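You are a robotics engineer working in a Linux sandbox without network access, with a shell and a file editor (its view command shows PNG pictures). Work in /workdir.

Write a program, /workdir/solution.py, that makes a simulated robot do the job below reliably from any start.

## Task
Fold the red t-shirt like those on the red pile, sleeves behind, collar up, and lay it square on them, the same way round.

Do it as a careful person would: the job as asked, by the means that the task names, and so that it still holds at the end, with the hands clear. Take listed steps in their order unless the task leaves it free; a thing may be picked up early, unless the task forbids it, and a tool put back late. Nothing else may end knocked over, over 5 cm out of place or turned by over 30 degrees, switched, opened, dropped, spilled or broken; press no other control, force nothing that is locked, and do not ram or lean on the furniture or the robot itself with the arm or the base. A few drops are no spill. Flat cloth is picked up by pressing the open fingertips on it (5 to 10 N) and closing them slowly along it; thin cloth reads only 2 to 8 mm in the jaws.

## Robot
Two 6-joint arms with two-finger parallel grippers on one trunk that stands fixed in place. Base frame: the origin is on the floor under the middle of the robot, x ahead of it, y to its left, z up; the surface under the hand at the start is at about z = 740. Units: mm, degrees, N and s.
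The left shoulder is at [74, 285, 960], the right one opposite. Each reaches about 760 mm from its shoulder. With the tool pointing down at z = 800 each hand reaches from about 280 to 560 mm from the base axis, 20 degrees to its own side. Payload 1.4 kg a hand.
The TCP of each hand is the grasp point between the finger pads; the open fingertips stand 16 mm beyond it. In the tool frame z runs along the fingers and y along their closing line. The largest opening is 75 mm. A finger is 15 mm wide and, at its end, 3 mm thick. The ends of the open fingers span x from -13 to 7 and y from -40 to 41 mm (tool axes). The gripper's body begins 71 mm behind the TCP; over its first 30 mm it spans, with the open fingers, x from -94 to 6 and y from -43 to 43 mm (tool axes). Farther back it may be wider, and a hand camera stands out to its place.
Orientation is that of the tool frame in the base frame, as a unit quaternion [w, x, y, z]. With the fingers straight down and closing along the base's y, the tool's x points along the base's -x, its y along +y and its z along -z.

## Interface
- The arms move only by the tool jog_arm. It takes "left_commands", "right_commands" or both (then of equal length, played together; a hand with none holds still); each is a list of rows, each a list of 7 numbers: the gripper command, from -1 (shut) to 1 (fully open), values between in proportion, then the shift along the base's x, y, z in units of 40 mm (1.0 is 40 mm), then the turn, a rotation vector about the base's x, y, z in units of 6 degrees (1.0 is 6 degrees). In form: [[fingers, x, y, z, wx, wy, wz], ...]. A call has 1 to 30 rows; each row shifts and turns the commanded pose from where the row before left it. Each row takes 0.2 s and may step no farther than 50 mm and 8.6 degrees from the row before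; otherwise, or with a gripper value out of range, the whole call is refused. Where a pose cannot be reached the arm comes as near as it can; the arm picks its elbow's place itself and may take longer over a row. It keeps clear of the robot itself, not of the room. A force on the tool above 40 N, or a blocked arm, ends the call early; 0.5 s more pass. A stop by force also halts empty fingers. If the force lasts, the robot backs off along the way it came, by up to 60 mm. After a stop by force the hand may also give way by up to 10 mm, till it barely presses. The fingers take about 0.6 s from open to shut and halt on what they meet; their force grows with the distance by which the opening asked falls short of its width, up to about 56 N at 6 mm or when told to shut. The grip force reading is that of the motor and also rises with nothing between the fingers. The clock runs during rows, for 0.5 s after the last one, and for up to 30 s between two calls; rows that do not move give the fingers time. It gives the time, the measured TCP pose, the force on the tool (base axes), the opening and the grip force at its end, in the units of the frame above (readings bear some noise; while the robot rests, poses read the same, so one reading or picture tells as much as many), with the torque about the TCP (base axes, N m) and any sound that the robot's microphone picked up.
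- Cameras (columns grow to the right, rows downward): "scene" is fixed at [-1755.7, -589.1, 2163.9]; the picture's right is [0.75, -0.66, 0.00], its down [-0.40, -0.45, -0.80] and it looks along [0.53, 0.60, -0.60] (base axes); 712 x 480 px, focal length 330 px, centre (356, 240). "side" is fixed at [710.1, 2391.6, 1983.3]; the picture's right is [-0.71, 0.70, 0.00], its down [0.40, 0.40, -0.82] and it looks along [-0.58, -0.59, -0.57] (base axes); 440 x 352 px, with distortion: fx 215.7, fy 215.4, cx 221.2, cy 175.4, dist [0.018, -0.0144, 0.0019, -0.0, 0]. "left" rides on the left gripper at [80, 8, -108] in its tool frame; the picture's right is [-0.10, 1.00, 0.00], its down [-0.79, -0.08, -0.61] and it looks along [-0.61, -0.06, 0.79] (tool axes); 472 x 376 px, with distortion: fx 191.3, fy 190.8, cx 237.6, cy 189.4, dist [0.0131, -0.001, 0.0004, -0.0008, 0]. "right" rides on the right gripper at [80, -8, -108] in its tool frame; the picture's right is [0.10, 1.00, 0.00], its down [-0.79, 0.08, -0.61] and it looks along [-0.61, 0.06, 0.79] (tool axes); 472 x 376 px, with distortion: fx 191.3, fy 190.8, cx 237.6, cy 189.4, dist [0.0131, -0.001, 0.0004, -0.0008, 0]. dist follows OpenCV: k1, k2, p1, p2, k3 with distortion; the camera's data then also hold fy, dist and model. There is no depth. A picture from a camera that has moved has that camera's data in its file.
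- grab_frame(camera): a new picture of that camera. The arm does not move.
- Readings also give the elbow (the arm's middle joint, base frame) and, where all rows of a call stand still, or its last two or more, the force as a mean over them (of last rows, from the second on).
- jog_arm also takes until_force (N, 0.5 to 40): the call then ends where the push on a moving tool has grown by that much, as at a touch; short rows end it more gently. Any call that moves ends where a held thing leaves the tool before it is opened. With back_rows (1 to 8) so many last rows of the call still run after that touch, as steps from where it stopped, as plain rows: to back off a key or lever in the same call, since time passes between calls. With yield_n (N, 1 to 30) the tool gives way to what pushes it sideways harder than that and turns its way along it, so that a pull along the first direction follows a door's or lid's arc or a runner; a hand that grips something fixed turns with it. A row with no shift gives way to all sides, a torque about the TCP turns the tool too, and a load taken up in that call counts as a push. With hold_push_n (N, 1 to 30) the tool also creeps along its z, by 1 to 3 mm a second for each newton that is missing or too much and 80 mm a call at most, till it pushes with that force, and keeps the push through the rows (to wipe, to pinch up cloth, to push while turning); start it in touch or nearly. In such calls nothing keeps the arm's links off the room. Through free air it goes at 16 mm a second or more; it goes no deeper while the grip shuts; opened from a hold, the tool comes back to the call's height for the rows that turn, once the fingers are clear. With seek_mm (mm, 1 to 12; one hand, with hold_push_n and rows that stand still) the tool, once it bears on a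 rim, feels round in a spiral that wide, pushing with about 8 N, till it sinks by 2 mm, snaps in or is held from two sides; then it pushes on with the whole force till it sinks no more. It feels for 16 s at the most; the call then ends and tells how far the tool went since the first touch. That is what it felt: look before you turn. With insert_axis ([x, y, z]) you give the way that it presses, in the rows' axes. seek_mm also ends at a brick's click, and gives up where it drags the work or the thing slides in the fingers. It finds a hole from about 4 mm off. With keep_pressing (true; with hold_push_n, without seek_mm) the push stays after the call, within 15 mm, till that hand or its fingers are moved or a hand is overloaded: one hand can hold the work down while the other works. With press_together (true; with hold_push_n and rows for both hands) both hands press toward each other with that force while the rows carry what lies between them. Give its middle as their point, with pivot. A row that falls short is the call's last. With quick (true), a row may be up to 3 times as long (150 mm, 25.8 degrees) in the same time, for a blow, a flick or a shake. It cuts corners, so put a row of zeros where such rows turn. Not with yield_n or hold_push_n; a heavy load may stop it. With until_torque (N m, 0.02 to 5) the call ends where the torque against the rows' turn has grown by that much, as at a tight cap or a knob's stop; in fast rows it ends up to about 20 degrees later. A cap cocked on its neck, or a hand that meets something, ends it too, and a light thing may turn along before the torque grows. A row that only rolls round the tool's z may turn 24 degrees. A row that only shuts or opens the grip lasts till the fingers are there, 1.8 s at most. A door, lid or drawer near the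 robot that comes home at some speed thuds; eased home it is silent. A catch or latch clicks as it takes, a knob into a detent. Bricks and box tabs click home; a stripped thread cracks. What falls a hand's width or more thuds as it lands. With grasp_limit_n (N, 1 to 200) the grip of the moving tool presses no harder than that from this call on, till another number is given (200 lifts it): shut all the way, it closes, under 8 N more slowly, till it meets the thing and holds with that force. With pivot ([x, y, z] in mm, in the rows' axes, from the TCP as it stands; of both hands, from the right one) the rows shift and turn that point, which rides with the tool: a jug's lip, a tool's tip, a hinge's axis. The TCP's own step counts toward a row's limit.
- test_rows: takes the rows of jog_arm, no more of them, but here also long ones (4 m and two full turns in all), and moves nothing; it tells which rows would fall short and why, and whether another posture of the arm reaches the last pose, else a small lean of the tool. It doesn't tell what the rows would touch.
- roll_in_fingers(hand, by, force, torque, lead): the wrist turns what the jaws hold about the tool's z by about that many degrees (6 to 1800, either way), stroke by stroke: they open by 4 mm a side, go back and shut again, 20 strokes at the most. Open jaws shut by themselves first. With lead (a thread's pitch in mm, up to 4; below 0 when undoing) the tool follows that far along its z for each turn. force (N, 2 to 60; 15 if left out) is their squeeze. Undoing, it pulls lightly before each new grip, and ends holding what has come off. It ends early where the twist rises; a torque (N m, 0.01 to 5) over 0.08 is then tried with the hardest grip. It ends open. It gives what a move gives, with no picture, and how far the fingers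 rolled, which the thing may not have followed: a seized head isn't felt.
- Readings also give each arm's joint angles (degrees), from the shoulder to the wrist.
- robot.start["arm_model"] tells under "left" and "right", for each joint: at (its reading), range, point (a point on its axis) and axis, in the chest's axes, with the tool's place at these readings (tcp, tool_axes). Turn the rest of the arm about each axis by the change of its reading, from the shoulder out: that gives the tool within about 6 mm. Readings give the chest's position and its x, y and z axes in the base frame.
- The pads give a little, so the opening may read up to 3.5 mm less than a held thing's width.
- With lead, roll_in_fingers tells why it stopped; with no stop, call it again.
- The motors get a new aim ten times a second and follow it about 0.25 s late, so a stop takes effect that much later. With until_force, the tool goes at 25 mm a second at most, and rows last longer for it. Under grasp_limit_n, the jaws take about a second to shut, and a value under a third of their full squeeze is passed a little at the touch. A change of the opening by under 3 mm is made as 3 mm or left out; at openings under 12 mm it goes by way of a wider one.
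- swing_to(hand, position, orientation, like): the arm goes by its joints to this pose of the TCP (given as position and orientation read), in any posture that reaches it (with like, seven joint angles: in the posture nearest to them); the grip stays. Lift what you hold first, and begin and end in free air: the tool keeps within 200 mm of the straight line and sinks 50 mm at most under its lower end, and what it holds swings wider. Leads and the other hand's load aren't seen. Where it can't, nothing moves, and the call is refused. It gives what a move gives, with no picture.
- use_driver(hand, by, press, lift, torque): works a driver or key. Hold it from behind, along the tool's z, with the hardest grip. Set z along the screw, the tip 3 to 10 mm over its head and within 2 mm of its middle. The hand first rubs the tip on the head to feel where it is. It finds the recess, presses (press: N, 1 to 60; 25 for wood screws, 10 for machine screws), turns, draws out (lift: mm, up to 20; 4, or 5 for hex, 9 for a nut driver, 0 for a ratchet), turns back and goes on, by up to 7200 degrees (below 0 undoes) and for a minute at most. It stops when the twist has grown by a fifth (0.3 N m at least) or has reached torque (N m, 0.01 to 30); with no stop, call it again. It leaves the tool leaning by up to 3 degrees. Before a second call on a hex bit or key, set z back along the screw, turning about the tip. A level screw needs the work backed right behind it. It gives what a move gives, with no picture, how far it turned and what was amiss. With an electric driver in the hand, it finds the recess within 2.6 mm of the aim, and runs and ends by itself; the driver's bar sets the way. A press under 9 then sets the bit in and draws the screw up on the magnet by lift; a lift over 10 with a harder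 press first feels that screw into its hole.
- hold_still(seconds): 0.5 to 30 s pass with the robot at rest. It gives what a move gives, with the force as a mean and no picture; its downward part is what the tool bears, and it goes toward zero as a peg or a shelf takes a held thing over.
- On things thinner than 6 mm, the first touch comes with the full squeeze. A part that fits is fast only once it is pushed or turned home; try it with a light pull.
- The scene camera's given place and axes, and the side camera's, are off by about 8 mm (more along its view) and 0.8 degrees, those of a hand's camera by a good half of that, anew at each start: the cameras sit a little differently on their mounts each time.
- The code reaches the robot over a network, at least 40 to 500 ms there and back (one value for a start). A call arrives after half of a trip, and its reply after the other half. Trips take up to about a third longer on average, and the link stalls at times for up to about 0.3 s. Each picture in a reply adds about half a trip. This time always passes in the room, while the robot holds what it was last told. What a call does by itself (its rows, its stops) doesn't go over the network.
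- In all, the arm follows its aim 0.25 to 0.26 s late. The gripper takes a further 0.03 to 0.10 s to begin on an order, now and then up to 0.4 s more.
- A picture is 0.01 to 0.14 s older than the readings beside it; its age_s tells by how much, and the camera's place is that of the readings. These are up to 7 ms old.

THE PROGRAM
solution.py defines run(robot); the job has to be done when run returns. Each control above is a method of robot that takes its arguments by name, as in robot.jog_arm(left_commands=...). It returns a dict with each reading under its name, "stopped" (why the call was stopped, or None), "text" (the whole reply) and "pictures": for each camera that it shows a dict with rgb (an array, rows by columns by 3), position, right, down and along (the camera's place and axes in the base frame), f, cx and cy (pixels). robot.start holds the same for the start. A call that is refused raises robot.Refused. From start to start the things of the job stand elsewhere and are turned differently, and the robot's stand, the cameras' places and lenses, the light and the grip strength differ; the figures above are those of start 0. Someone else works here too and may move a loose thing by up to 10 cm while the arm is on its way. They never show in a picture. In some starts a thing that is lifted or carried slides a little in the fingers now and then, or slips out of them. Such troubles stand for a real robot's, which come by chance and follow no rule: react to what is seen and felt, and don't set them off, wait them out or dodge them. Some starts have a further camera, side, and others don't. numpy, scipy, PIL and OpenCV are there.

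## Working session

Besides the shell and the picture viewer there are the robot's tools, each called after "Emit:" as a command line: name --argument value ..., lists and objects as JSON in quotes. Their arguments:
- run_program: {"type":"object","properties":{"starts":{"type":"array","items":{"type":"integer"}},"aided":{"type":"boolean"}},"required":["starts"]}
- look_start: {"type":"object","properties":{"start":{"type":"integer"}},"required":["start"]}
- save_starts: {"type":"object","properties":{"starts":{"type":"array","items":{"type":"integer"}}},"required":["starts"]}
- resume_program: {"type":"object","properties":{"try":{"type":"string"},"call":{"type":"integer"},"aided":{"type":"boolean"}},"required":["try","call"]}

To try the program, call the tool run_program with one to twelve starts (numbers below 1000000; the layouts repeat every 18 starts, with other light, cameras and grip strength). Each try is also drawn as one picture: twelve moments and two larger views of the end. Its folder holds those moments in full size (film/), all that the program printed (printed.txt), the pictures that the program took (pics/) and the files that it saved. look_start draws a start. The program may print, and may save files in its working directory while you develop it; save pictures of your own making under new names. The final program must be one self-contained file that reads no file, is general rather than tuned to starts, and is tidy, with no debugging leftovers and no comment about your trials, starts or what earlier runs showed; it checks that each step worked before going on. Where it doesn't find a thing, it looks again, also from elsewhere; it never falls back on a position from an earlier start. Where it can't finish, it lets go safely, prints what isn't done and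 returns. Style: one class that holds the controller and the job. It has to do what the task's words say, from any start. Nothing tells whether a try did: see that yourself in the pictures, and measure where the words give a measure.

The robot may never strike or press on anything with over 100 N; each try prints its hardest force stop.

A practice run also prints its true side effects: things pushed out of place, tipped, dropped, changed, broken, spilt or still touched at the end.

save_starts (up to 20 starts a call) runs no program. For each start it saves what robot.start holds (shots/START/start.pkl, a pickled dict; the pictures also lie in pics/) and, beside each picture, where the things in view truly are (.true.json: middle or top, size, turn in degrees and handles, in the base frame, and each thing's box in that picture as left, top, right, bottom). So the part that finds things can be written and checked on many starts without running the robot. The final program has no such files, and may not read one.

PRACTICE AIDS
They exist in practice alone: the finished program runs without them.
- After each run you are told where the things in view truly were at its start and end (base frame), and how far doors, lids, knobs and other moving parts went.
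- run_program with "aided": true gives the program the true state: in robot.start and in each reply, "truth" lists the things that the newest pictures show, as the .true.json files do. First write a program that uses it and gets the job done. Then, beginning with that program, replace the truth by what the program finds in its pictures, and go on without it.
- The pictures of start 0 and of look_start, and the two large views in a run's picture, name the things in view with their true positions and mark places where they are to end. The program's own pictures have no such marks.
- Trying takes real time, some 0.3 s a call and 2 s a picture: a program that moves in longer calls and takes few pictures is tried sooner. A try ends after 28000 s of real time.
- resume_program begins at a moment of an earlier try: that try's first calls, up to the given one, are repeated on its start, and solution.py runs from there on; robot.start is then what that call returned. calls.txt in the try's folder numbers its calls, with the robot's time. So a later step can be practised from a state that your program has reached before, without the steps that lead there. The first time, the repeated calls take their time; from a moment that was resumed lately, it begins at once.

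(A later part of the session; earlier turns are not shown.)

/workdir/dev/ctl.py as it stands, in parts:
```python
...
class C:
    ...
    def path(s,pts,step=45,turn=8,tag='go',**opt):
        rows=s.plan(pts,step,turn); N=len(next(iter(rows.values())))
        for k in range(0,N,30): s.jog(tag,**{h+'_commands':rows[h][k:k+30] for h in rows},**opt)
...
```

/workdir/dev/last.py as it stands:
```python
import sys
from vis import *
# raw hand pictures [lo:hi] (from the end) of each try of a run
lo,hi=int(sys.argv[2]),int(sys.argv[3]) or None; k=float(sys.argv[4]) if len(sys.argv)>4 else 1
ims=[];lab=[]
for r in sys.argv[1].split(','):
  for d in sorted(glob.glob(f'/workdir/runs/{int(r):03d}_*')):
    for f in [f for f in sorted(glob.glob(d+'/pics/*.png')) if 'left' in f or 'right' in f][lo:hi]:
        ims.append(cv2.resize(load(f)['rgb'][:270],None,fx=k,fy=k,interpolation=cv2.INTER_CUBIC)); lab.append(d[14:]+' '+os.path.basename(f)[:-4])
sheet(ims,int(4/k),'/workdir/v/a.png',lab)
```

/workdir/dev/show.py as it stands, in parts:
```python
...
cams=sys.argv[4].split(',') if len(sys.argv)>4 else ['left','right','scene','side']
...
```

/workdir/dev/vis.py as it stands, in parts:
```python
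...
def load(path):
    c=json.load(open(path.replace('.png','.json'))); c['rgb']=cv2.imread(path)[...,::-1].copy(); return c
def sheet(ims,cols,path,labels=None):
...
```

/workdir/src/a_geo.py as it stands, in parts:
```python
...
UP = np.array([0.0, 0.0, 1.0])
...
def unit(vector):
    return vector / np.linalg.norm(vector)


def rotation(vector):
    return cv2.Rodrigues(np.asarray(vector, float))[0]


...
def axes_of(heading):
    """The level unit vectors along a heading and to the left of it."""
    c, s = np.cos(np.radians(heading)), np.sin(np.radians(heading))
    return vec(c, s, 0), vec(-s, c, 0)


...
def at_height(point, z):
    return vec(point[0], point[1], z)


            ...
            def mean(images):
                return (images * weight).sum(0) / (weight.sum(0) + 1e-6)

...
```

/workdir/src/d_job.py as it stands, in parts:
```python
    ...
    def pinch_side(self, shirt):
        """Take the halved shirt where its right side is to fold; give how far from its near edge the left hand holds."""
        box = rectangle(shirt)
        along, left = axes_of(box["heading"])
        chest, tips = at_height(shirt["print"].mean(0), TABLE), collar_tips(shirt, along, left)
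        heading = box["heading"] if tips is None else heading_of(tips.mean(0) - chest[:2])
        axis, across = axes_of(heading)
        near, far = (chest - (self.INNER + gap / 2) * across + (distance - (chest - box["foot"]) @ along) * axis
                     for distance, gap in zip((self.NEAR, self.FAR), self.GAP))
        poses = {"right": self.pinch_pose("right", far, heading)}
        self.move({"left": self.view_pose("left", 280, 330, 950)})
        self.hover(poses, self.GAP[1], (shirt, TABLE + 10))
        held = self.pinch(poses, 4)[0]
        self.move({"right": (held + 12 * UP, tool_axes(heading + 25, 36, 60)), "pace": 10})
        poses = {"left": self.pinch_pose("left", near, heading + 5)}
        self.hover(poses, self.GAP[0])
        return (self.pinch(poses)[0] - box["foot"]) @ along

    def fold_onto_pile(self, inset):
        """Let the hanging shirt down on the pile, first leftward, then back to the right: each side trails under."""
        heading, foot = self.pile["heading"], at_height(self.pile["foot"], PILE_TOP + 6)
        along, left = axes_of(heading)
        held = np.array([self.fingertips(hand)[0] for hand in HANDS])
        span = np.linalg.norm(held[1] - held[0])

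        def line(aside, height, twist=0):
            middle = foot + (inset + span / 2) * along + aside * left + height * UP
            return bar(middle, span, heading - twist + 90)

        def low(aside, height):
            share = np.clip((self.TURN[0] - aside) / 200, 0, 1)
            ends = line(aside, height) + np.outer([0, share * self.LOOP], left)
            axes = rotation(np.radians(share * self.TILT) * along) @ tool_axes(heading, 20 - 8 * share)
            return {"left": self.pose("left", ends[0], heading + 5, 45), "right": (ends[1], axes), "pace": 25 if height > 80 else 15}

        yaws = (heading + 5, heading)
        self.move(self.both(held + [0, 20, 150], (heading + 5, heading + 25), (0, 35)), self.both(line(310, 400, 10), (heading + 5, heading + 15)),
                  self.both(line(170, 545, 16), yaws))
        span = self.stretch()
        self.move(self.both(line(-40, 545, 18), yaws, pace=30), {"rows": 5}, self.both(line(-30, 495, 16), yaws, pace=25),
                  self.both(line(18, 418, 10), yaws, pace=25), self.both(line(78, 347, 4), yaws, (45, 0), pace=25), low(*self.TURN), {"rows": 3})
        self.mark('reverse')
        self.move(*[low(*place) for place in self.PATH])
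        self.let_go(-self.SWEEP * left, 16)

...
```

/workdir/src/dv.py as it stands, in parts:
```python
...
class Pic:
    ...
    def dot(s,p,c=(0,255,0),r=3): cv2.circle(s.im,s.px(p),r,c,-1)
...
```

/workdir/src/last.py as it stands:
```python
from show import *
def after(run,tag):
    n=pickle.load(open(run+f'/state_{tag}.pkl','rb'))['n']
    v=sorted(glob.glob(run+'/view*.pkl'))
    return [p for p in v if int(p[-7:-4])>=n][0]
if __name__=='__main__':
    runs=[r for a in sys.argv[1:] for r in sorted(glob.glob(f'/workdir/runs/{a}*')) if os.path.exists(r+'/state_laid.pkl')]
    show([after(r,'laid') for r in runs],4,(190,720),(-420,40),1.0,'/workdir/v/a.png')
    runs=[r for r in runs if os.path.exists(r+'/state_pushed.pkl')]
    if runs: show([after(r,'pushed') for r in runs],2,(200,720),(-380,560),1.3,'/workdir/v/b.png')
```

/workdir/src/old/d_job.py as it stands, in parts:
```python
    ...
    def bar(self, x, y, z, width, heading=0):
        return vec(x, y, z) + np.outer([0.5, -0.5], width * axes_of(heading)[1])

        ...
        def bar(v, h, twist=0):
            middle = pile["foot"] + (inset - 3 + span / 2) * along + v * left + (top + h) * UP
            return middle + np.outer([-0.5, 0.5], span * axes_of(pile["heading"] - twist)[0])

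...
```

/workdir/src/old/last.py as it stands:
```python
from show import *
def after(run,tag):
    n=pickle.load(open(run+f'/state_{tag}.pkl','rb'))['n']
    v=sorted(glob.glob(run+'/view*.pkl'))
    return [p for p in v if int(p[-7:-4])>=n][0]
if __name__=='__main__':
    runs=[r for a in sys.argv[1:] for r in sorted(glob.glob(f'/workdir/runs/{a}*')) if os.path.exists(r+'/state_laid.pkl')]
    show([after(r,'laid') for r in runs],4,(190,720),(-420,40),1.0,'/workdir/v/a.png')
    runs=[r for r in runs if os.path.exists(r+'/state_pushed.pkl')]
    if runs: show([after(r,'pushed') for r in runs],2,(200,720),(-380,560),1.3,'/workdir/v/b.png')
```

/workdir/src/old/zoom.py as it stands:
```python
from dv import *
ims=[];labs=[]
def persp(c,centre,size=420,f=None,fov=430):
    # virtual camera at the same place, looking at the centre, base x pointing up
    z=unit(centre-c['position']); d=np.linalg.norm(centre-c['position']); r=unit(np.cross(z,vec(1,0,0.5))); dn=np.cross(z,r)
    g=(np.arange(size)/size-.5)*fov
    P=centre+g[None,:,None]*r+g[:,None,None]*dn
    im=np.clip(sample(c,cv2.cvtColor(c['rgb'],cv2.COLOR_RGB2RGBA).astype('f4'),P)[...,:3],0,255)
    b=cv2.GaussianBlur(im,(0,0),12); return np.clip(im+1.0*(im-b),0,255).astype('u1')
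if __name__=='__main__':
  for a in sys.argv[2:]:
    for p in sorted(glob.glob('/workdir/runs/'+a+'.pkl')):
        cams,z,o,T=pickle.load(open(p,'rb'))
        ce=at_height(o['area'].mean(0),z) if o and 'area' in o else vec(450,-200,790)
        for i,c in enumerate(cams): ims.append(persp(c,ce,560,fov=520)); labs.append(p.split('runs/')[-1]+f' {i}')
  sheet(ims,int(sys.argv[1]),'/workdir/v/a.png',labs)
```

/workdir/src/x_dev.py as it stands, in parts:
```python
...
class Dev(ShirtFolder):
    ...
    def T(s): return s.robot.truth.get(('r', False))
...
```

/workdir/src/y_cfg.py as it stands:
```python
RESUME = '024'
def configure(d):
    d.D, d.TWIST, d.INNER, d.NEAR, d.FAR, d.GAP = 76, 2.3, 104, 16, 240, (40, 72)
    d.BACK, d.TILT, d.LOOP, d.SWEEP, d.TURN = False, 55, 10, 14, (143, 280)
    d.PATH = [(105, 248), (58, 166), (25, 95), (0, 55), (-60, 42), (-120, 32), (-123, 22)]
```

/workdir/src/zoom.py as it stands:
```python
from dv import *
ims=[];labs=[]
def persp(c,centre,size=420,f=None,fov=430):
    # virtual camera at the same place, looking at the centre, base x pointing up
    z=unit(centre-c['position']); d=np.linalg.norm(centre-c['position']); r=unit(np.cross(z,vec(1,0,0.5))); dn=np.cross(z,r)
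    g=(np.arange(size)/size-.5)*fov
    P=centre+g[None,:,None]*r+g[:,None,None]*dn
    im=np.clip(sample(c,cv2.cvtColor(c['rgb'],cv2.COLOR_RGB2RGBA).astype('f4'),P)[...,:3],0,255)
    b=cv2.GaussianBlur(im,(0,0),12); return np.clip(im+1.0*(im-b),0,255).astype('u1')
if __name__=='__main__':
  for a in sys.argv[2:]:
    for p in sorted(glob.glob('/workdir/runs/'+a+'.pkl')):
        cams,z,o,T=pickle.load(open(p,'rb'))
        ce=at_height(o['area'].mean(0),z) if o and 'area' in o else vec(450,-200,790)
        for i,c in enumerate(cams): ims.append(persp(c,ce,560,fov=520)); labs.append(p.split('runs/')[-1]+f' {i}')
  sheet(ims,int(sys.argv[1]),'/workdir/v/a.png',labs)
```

View /workdir/v/a.png

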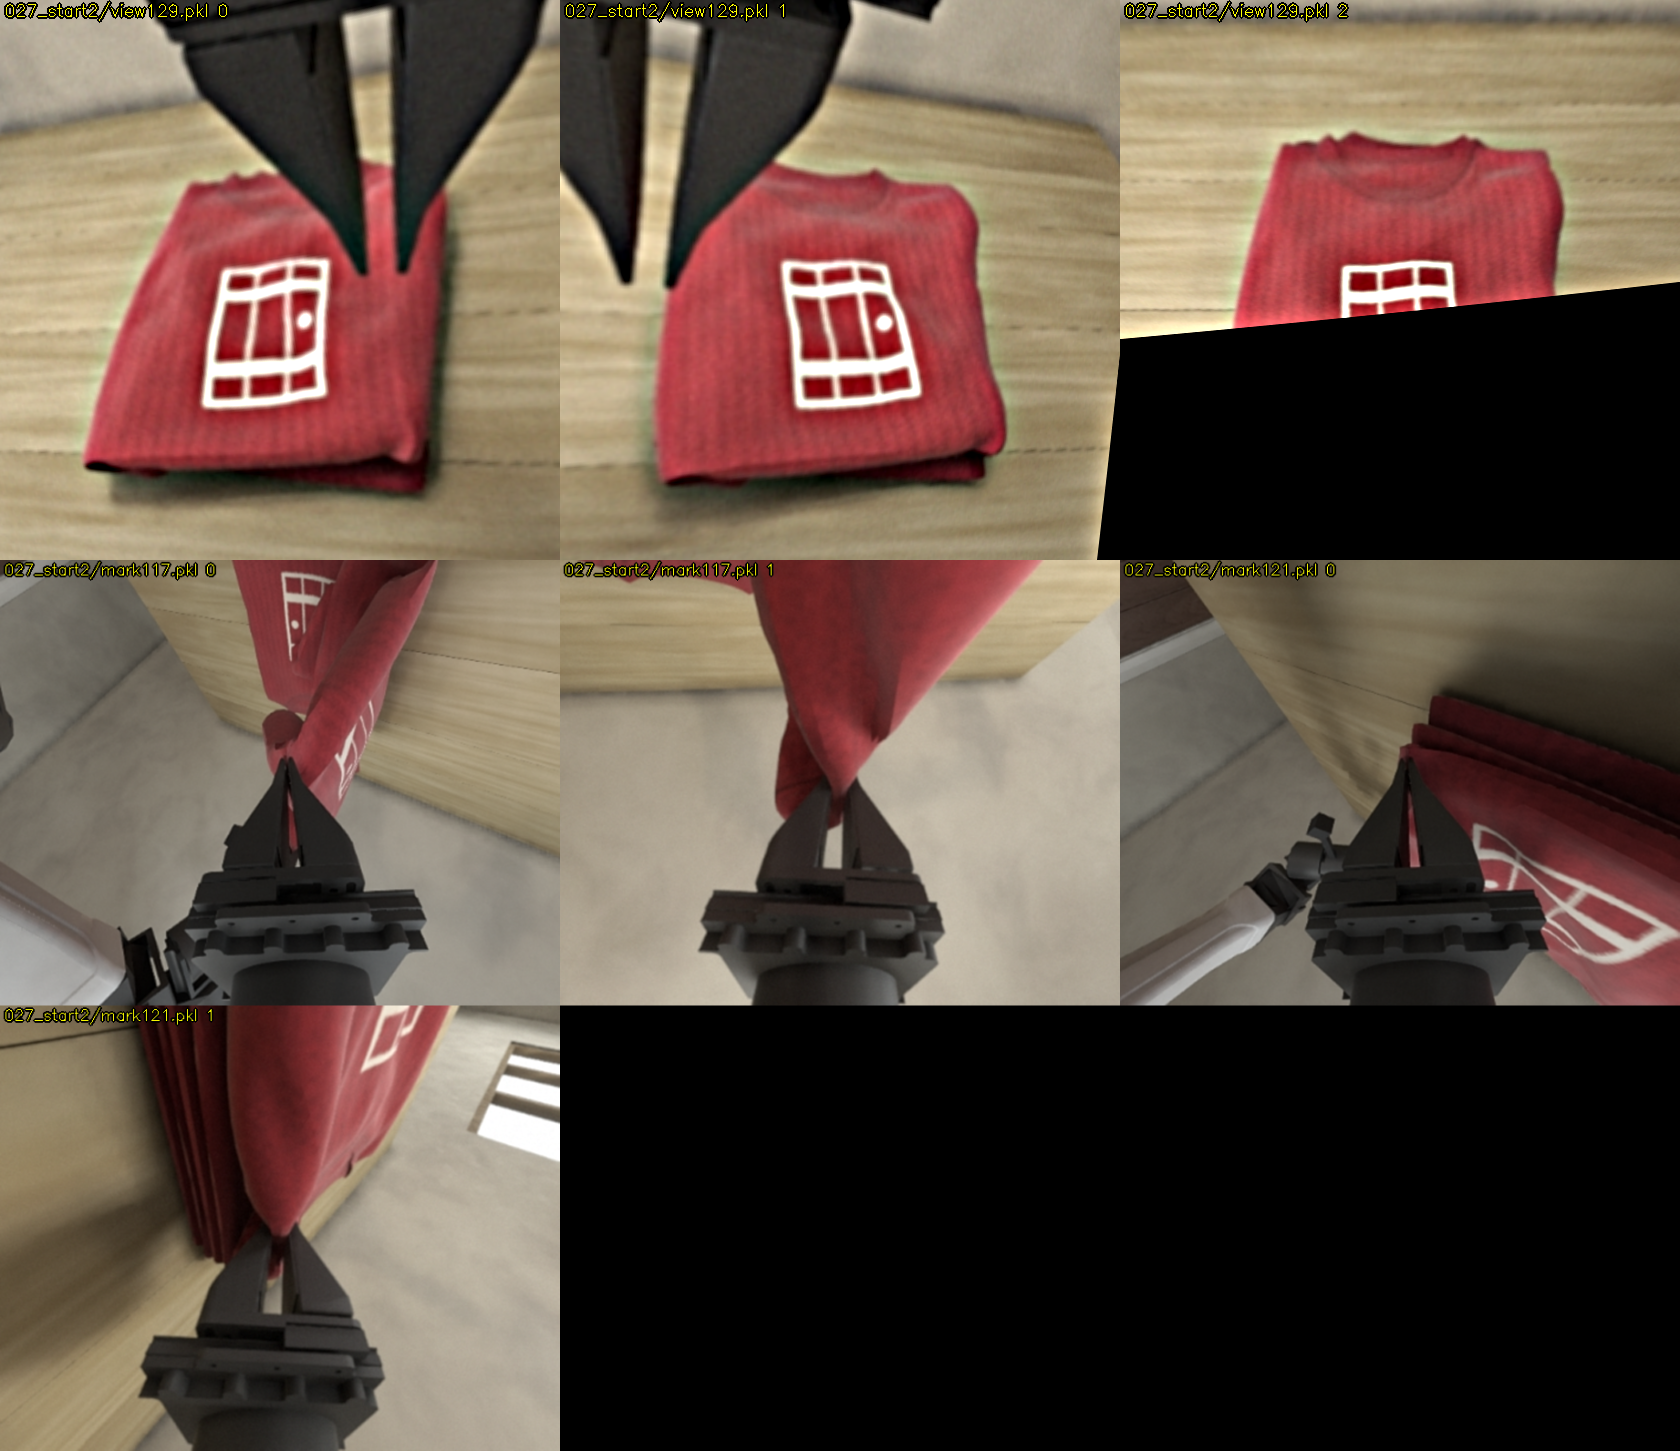

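```bash
cd /workdir/src; cat > ev.py <<'E'
from zoom import *
from last import after
def one(r):
    p=after(r,'laid'); cams,z,o,T=pickle.load(open(p,'rb'))
    st=pickle.load(open(r+'/state_laid.pkl','rb')); pl=st['pile']
    pic=Pic(cams,797,(220,700),(-400,20),1.0)
    al,le=axes_of(pl['heading'])
    pic.line([pl['foot']+a*al+b*le for a,b in ((0,-143),(372,-143),(372,143),(0,143))],(255,255,255),True)
    t=T.get(('f',True))
    if t:
        al,le=axes_of(t['yaw']+90); pic.line([t['centre']+a*al+b*le for a,b in ((-186,-143),(186,-143),(186,143),(-186,143))],(0,255,0),True)
        s=T[('r',False)]; pic.dot(s['neck'],(255,255,0))
        for c in s['corners']: pic.dot(c,(0,255,0),2)
    ce=at_height(o['area'].mean(0),z)
    return np.vstack([pic.im,persp(cams[0],ce,420,fov=480)[60:380],persp(cams[1],ce,420,fov=480)[60:380]])
runs=[r for a in sys.argv[1:] for r in sorted(glob.glob(f'/workdir/runs/{a}*')) if os.path.exists(r+'/state_laid.pkl')]
sheet([one(r) for r in runs],min(4,len(runs)),'/workdir/v/a.png',[r[14:] for r in runs])
E
python3 ev.py 025 026 027
```

```text
(no output)
```

View /workdir/v/a.png

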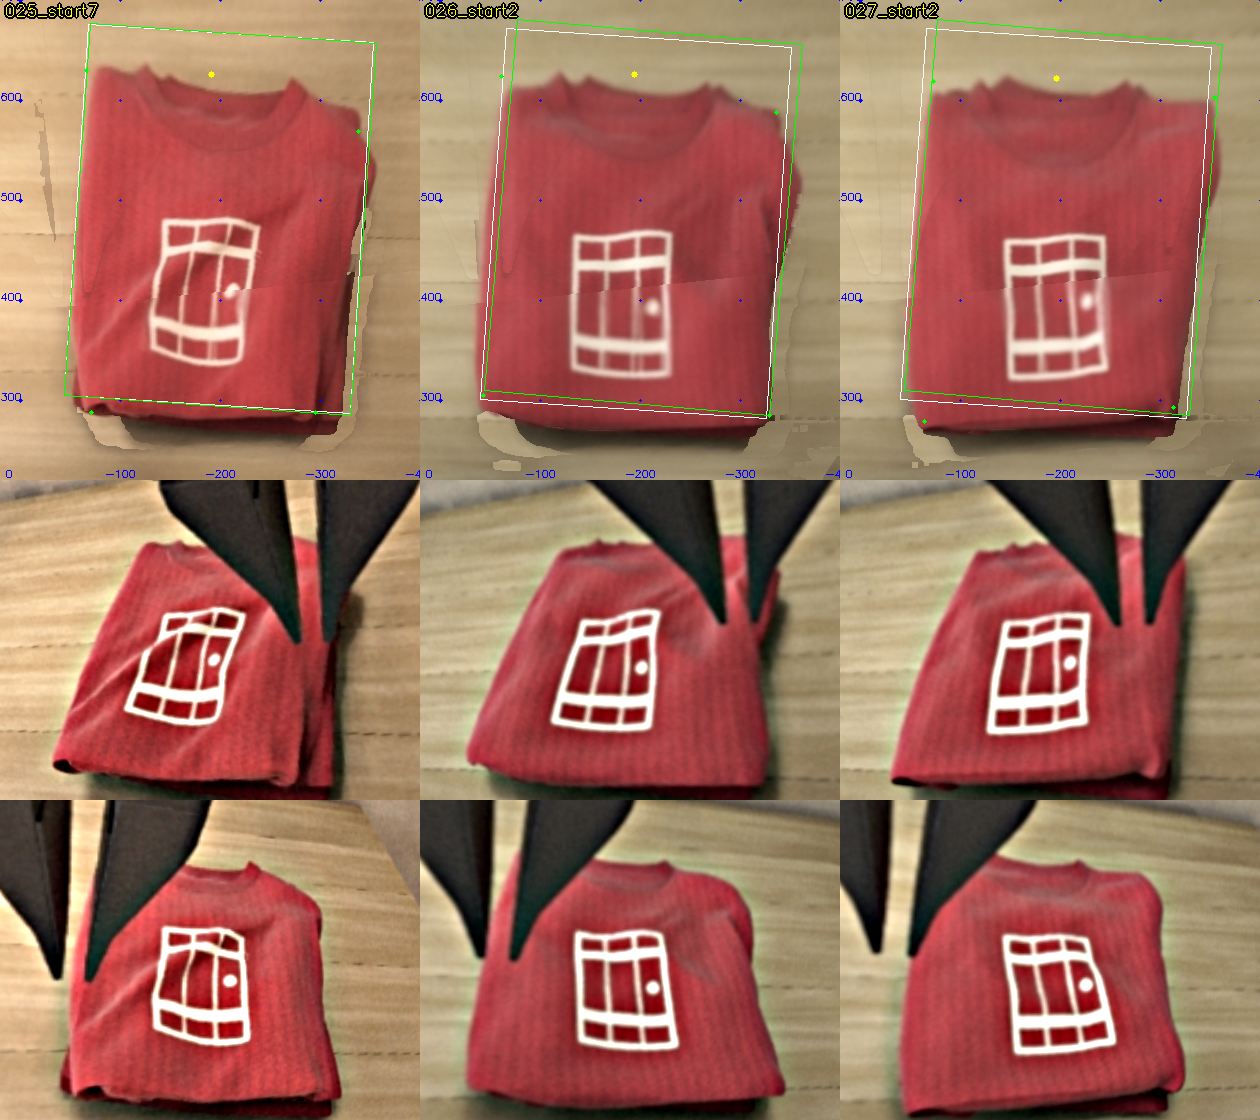

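```bash
cd /workdir/src; python3 - <<'E'
s=open('d_job.py').read()
s=s.replace('''        near, far = (chest - (self.INNER + gap / 2) * across + (distance - (chest - box["foot"]) @ along) * axis
                     for distance, gap in zip((self.NEAR, self.FAR), self.GAP))''','''        near, far = (chest - (inner + gap / 2) * across + (distance - (chest - box["foot"]) @ along) * axis
                     for distance, inner, gap in zip((self.NEAR, self.FAR), self.INNER, self.GAP))''')
a=s.index('        def line(aside'); b=s.index('            axes = rotation(np.radians(share * self.TILT)')
s=s[:a]+'''        def line(aside, height, twist=0, share=0):
            middle = foot + (inset + span / 2 + self.SWING * height) * along + aside * left + height * UP
            inward = unit(share * left - (1 - share) * UP)
            return bar(middle, span, heading - twist + 90)[::1] + np.outer([0, self.INNER[0] - self.INNER[1]], inward)

        def low(aside, height):
            share = np.clip((self.TURN[0] - aside) / 200, 0, 1)
            ends = line(aside, height, 0, share)
'''.replace('[::1]','')+s[b:]
s=s.replace("line(-40, 545, 18)","line(-40, 555, 18)").replace("line(170, 545, 16)","line(170, 555, 16)").replace("line(-30, 495, 16)","line(-30, 505, 16)").replace("line(18, 418, 10)","line(18, 428, 10)").replace("line(78, 347, 4)","line(80, 358, 4)")
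open('d_job.py','w').write(s)
open('y_cfg.py','w').write('''RESUME = None
def configure(d):
    d.D, d.TWIST, d.INNER, d.NEAR, d.FAR, d.GAP = 76, 2.3, (117, 93), 16, 245, (40, 72)
    d.BACK, d.TILT, d.SWING, d.SWEEP, d.TURN = True, 55, 0.07, 14, (146, 293)
    d.PATH = [(107, 260), (58, 174), (23, 100), (-3, 58), (-65, 42), (-127, 32), (-131, 22)]
''')
E
sh ../mk; for n in 9 6; do python3 fake.py $n | tail -22; done
```

```text
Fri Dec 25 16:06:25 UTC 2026
-- spread_out 16
[13: arm 233 body 194 table 108 dq 22] [549 321 826] [607 -4 827]
   pinch at [549 321 740][4 0] [615 -2 744][19 33]
[2: arm 268 body 7 table 66 dq 4] [285 293 771] [225 -113 771]
[8: arm 268 body 7 table 66 dq 11] [285 293 881] [225 -113 881]
-- fold_hem 47
   pinch at [401 296 740][90 0] [418 -118 740][90 0]
-- push 82
-- push 98
-- pinch_side 120
[12: arm 185 body 154 table 114 dq 25] [278 330 966] [495 97 827]
   pinch at [503 97 744][-5 30]
   pinch at [274 115 740][0 0]
-- fold_onto_pile 136
== reverse 60
== down 61
[8: arm 509 body 166 table 190 dq 17] [258 330 1016] [254 -299 1046]
-- push 164
-- push 180
sim 195 cpu 37
-- spread_out 15
[15: arm 245 body 159 table 95 dq 23] [411 452 826] [532 139 827]
   pinch at [411 452 740][19 0] [540 145 744][34 39]
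-- fold_hem 47
   pinch at [401 296 740][90 0] [418 -118 740][90 0]
[12: arm 231 body 233 table 76 dq 17] [530 405 1162] [529 -14 1159]
-- push 82
-- push 97
-- pinch_side 118
[12: arm 185 body 154 table 114 dq 25] [278 330 966] [495 97 827]
   pinch at [503 97 744][-5 30]
   pinch at [274 115 740][0 0]
-- fold_onto_pile 134
== reverse 60
== down 61
[8: arm 509 body 166 table 190 dq 19] [258 330 1016] [254 -300 1046]
-- push 162
-- push 177
sim 193 cpu 38
```

Emit:
run_program --starts '[45,41,36,42]' --aided true

```text
start 45: the program ran to its end; ended at 397 s after 190 calls; force stops 0; side effects: none; picture: runs/028_start45/film.png
truly, at the start (base frame, mm): red t-shirt middle [493.0, -38.0, 756.0], its own corners (two of the hem, then the upper outer ends) [[562.0, 346.0, 743.0], [637.0, -15.0, 742.0], [613.0, -142.0, 741.0], [531.0, -199.0, 741.0]], the middle of its top edge [316.0, -201.0, 746.0], 32% lying open
truly, at the end (base frame, mm): red t-shirt middle [551.0, -604.0, 796.0], its own corners (two of the hem, then the upper outer ends) [[673.0, -656.0, 790.0], [652.0, -678.0, 793.0], [601.0, -576.0, 810.0], [638.0, -629.0, 789.0]], the middle of its top edge [729.0, -597.0, 785.0], 21% lying open; folded red t-shirt middle [551.0, -519.0, 777.0], turned -93.0 degrees; folded red t-shirt middle [561.0, -521.0, 749.0], turned -91.0 degrees

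start 41: the program ran to its end; ended at 330 s after 161 calls; force stops 0; side effects: none; picture: runs/028_start41/film.png
truly, at the start (base frame, mm): red t-shirt middle [408.0, -116.0, 756.0], its own corners (two of the hem, then the upper outer ends) [[370.0, 272.0, 743.0], [540.0, -55.0, 742.0], [551.0, -184.0, 741.0], [488.0, -261.0, 741.0]], the middle of its top edge [281.0, -321.0, 746.0], 33% lying open; folded red t-shirt middle [413.0, -582.0, 769.0], turned -82.0 degrees; folded red t-shirt middle [416.0, -570.0, 749.0], turned -84.0 degrees
truly, at the end (base frame, mm): red t-shirt middle [402.0, -571.0, 793.0], its own corners (two of the hem, then the upper outer ends) [[521.0, -536.0, 781.0], [511.0, -580.0, 801.0], [448.0, -504.0, 788.0], [445.0, -598.0, 780.0]], the middle of its top edge [555.0, -516.0, 781.0], 27% lying open; folded red t-shirt middle [434.0, -572.0, 769.0], turned -82.0 degrees; folded red t-shirt middle [433.0, -566.0, 749.0], turned -82.0 degrees

start 36: the program ran to its end; ended at 347 s after 160 calls; force stops 0; side effects: none; picture: runs/028_start36/film.png
truly, at the start (base frame, mm): red t-shirt middle [386.0, -118.0, 756.0], its own corners (two of the hem, then the upper outer ends) [[383.0, 272.0, 743.0], [523.0, -69.0, 742.0], [523.0, -199.0, 741.0], [453.0, -269.0, 741.0]], the middle of its top edge [242.0, -311.0, 746.0], 33% lying open; folded red t-shirt middle [495.0, -555.0, 769.0], turned -88.0 degrees; folded red t-shirt middle [500.0, -550.0, 749.0], turned -90.0 degrees
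truly, at the end (base frame, mm): red t-shirt middle [498.0, -552.0, 796.0], its own corners (two of the hem, then the upper outer ends) [[594.0, -579.0, 781.0], [604.0, -586.0, 798.0], [565.0, -500.0, 798.0], [582.0, -589.0, 780.0]], the middle of its top edge [673.0, -524.0, 781.0], 27% lying open; folded red t-shirt middle [507.0, -547.0, 769.0], turned -88.0 degrees; folded red t-shirt middle [510.0, -545.0, 749.0], turned -89.0 degrees

start 42: the program ran to its end; ended at 192 s after 98 calls; force stops 0; side effects: shirt pile was pushed out of place; picture: runs/028_start42/film.png
truly, at the start (base frame, mm): red t-shirt middle [451.0, 92.0, 756.0], its own corners (two of the hem, then the upper outer ends) [[417.0, 480.0, 743.0], [584.0, 152.0, 742.0], [594.0, 23.0, 741.0], [530.0, -53.0, 741.0]], the middle of its top edge [323.0, -112.0, 746.0], 33% lying open
truly, at the end (base frame, mm): red t-shirt middle [449.0, 228.0, 748.0], its own corners (two of the hem, then the upper outer ends) [[544.0, 420.0, 741.0], [516.0, 17.0, 742.0], [482.0, -19.0, 748.0], [578.0, 487.0, 765.0]], the middle of its top edge [642.0, 196.0, 742.0], 51% lying open; folded red t-shirt middle [489.0, -200.0, 769.0], turned -94.0 degrees; folded red t-shirt middle [494.0, -205.0, 749.0], turned -96.0 degrees
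```

```bash
cd /workdir/src; python3 ev.py 028; tail -25 ../runs/028_start42/log.txt | cut -c1-220; sed -n '/saved T1/,$p' ../runs/028_start45/log.txt | cut -c1-280
```

```text
  File "solution.py", line 808, in pinch_side
    self.hover(poses, self.GAP[1], (shirt, TABLE + 10))
    ~~~~~~~~~~^^^^^^^^^^^^^^^^^^^^^^^^^^^^^^^^^^^^^^^^^
  File "solution.py", line 954, in hover
    try: super().hover(poses, *a)
         ~~~~~~~~~~~~~^^^^^^^^^^^
  File "solution.py", line 621, in hover
    raise RuntimeError("the cloth has been moved")
RuntimeError: the cloth has been moved

During handling of the above exception, another exception occurred:

Traceback (most recent call last):
  File "solution.py", line 983, in run
    else: d.work()
          ~~~~~~^^
  File "solution.py", line 874, in work
    self.fold_and_stack(shirt, pile)
    ~~~~~~~~~~~~~~~~~~~^^^^^^^^^^^^^
  File "solution.py", line 864, in fold_and_stack
    except (RuntimeError, self.robot.Refused):
TypeError: catching classes that do not inherit from BaseException is not allowed

== saved T1 57
   view064 halved {'heading': -6.4, 'foot': array([272.8, 242.2,   0. ]), 'width': 519.8, 'length': 362.0} [626 219 742][574 462 742] [527 24 741] [461 -20 741] [553 507 756] open 0.52 top 775.0 ('[561 -520 769]', -1.0) ('[567 -519 749]', -4.0)
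   view071 heap {'heading': -4.0, 'foot': array([ 362.1, -520.1,    0. ]), 'width': 264.6, 'length': 332.9} [626 219 742][574 462 742] [527 24 741] [461 -20 741] [553 507 756] open 0.52 top 775.0 ('[561 -520 769]', -1.0) ('[567 -519 749]', -4.0)
   push [ 545.6 -533.1    0. ] [-50.5 169.5   0. ] -0.5 190
#72 777s t154.4 r[584 -734 749] e[-1 2 -1] w13.0
   view080 heap {'heading': -4.5, 'foot': array([ 340.8, -362.6,    0. ]), 'width': 263.9, 'length': 333.1} [626 219 742][574 462 742] [527 24 741] [461 -20 741] [553 507 756] open 0.52 top 775.0 ('[535 -366 769]', -3.0) ('[541 -371 749]', -5.0)
   push [ 524.2 -376.7    0. ] [-35.2  91.1   0. ] -0.3 190
#81 805s t175.0 r[576 -579 749] e[0 0 3] w27.0
   view089 heap {'heading': -2.5, 'foot': array([ 332.5, -321.2,    0. ]), 'width': 304.6, 'length': 323.6} [626 219 742][574 462 742] [527 24 741] [461 -20 741] [553 507 756] open 0.52 top 775.0 ('[513 -299 769]', 0.0) ('[536 -352 749]', -4.0)
   push [ 515.4 -349.1    0. ] [-56.7 153.7   0. ] -2.5 190
#90 833s t194.5 r[566 -549 747] e[1 1 1] w38.5
   view098 halved {'heading': -2.2, 'foot': array([ 319. , -229.7,    0. ]), 'width': 398.7, 'length': 323.5} [626 219 742][574 462 742] [527 24 741] [461 -20 741] [553 507 756] open 0.52 top 775.0 ('[496 -208 769]', -2.0) ('[529 -309 749]', -3.0)
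   push [ 500.3 -303.7    0. ] [-36.3 108.    0. ] -2.8 190
#99 863s t214.8 r[544 -503 746] e[0 0 5] w64.0
   view107 halved {'heading': -1.4, 'foot': array([ 314.1, -200.7,    0. ]), 'width': 409.0, 'length': 328.2} [626 219 742][574 462 742] [527 24 741] [460 -19 741] [553 507 756] open 0.51 top 775.0 ('[492 -182 769]', -1.0) ('[529 -278 749]', -1.0)
   push [ 496.3 -277.4    0. ] [-30.5  81.5   0. ] -3.6 190
#108 908s t233.9 r[538 -476 740] e[-3 0 -1] w64.5
   view116 heap {'heading': -1.7, 'foot': array([ 294.3, -156.5,    0. ]), 'width': 339.2, 'length': 330.6} [626 219 742][574 462 742] [517 35 742] [456 9 741] [553 507 756] open 0.49 top 777.0 ('[475 -103 769]', -3.0) ('[507 -199 749]', -3.0)
   view123 halved {'heading': -3.6, 'foot': array([270.2, 231.1,   0. ]), 'width': 519.2, 'length': 384.7} [626 219 742][574 462 742] [517 35 742] [456 9 741] [553 507 756] open 0.49 top 777.0 ('[475 -103 769]', -3.0) ('[507 -199 749]', -3.0)
== saved pushed 123
   collar [[639.9 276.9]
 [623.9 134.2]] axis -5.1 weft -4.5 warp -6.0
   pinch at [499 84 743][-5 27]
#127 980s t263.0 r[503 87 750] e[4 3 19] w72.3
#128 1050s t268.5 r[509 94 750] e[9 10 22] w7.3 stopped in row 11 (right hand): the held thing left the tool; the commanded pose is now th
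#129 1091s t271.9 r[508 94 750] e[8 9 21] w4.7
#130 1112s t273.6 r[504 93 756] e[-4 -1 -6] w4.7
#131 1134s t275.6 l[269 104 810] e[-1 0 0] w40.6
   pinch at [271 103 740][0 0]
#132 1157s t277.6 l[272 101 743] e[2 -2 14] w39.5
#133 1254s t285.7 l[271 100 742] e[1 -3 17] w3.1
#134 1324s t291.6 l[354 8 1330] e[2 1 -6] w2.6 r[571 -63 1299] e[-2 2 -13] w4.7
#135 1334s t292.6 l[351 8 1330] e[5 0 -8] w2.6 r[575 -65 1306] e[-5 2 -7] w4.7
#136 1343s t293.5 l[348 10 1328] e[7 0 -9] w2.6 r[578 -63 1306] e[-7 5 -6] w4.7
== hang 136
   truth [658 -94 1207] [620 -86 944] [617 -55 1266] [547 -65 1148] [583 28 864]
#138 1420s t302.8 l[330 -48 1071] e[2 1 -4] w2.6 r[569 -56 1050] e[-4 -2 -4] w4.7
#139 1424s t303.9 l[330 -48 1071] e[2 1 -4] w2.6 r[569 -56 1050] e[-5 -2 -4] w4.7
== reverse 139
   truth [669 -50 925] [597 -218 793] [605 -56 994] [539 -85 890] [560 -209 780]
#143 1492s t311.3 l[301 -322 805] e[2 3 2] w2.6 r[539 -309 802] e[-2 -1 -1] w4.4
== down 143
   truth [645 -170 781] [594 -235 781] [578 -251 796] [522 -156 801] [560 -209 780]
== saved laid 147
   view154 heap {'heading': -1.8, 'foot': array([ 295.5, -156.2,    0. ]), 'width': 333.4, 'length': 364.5} [646 -170 781][594 -235 781] [581 -249 800] [522 -156 801] [560 -209 780] open 0.25 top 827.0 ('[475 -103 769]', -3.0) ('[507 -199 749]', -3.0)
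   REL corners [-162 -224] [153 -195] [176 36] [-151 4] neck [174 -58] own [126 -126] [113 -140] [50 -50] [90 -101]
   push [ 479.4 -162.1    0. ] [  29.9 -123.9    0. ] -0.7 190
#155 1557s t330.8 r[450 37 759] e[1 0 18] w64.0
   view163 heap {'heading': -3.5, 'foot': array([ 298.3, -145.2,    0. ]), 'width': 336.5, 'length': 361.9} [651 -165 787][599 -230 792] [585 -248 806] [523 -152 807] [562 -206 789] open 0.25 top 832.0 ('[475 -101 772]', -3.0) ('[507 -199 749]', -3.0)
   REL corners [-159 -209] [166 -181] [177 38] [-149 5] neck [179 -55] own [131 -122] [118 -141] [51 -48] [92 -100]
   push [ 482.  -156.4    0. ] [  29.8 -126.1    0. ] -0.2 215
#164 1597s t346.3 r[454 69 745] e[-2 -1 4] w63.7
   view172 heap {'heading': -2.8, 'foot': array([ 324.5, -289.7,    0. ]), 'width': 291.9, 'length': 364.0} [681 -338 786][626 -401 790] [610 -422 798] [552 -323 810] [590 -376 789] open 0.22 top 837.0 ('[505 -268 777]', -2.0) ('[523 -272 749]', -2.0)
   REL corners [-173 -171] [197 -137] [178 31] [-149 9] neck [178 -64] own [126 -129] [110 -150] [49 -53] [89 -105]
   push [ 508.3 -298.7    0. ] [  25.9 -117.6    0. ] -0.6 215
#173 1658s t365.3 r[480 -76 743] e[-1 0 2] w63.7
   view181 heap {'heading': -2.8, 'foot': array([ 342.2, -424.8,    0. ]), 'width': 291.0, 'length': 368.6} [707 -475 785][652 -537 790] [633 -559 795] [578 -458 810] [616 -511 789] open 0.21 top 836.0 ('[529 -403 777]', -2.0) ('[544 -405 749]', -1.0)
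   REL corners [161 -174] [180 30] [-147 10] [-174 -171] neck [180 -66] own [128 -130] [109 -152] [51 -53] [91 -105]
   push [ 526.  -433.6    0. ] [ 26.9 -99.8   0. ] -1.3 215
#182 1721s t384.2 r[492 -211 742] e[-1 0 1] w63.7
   view190 heap {'heading': -4.1, 'foot': array([ 356.4, -537.6,    0. ]), 'width': 289.2, 'length': 378.3} [729 -597 785][673 -656 790] [652 -678 793] [601 -576 810] [638 -629 789] open 0.21 top 836.0 ('[551 -519 777]', -3.0) ('[561 -521 749]', -1.0)
   REL corners [197 -139] [183 28] [-144 11] [-175 -172] neck [182 -69] own [129 -130] [109 -153] [53 -54] [93 -105]
```

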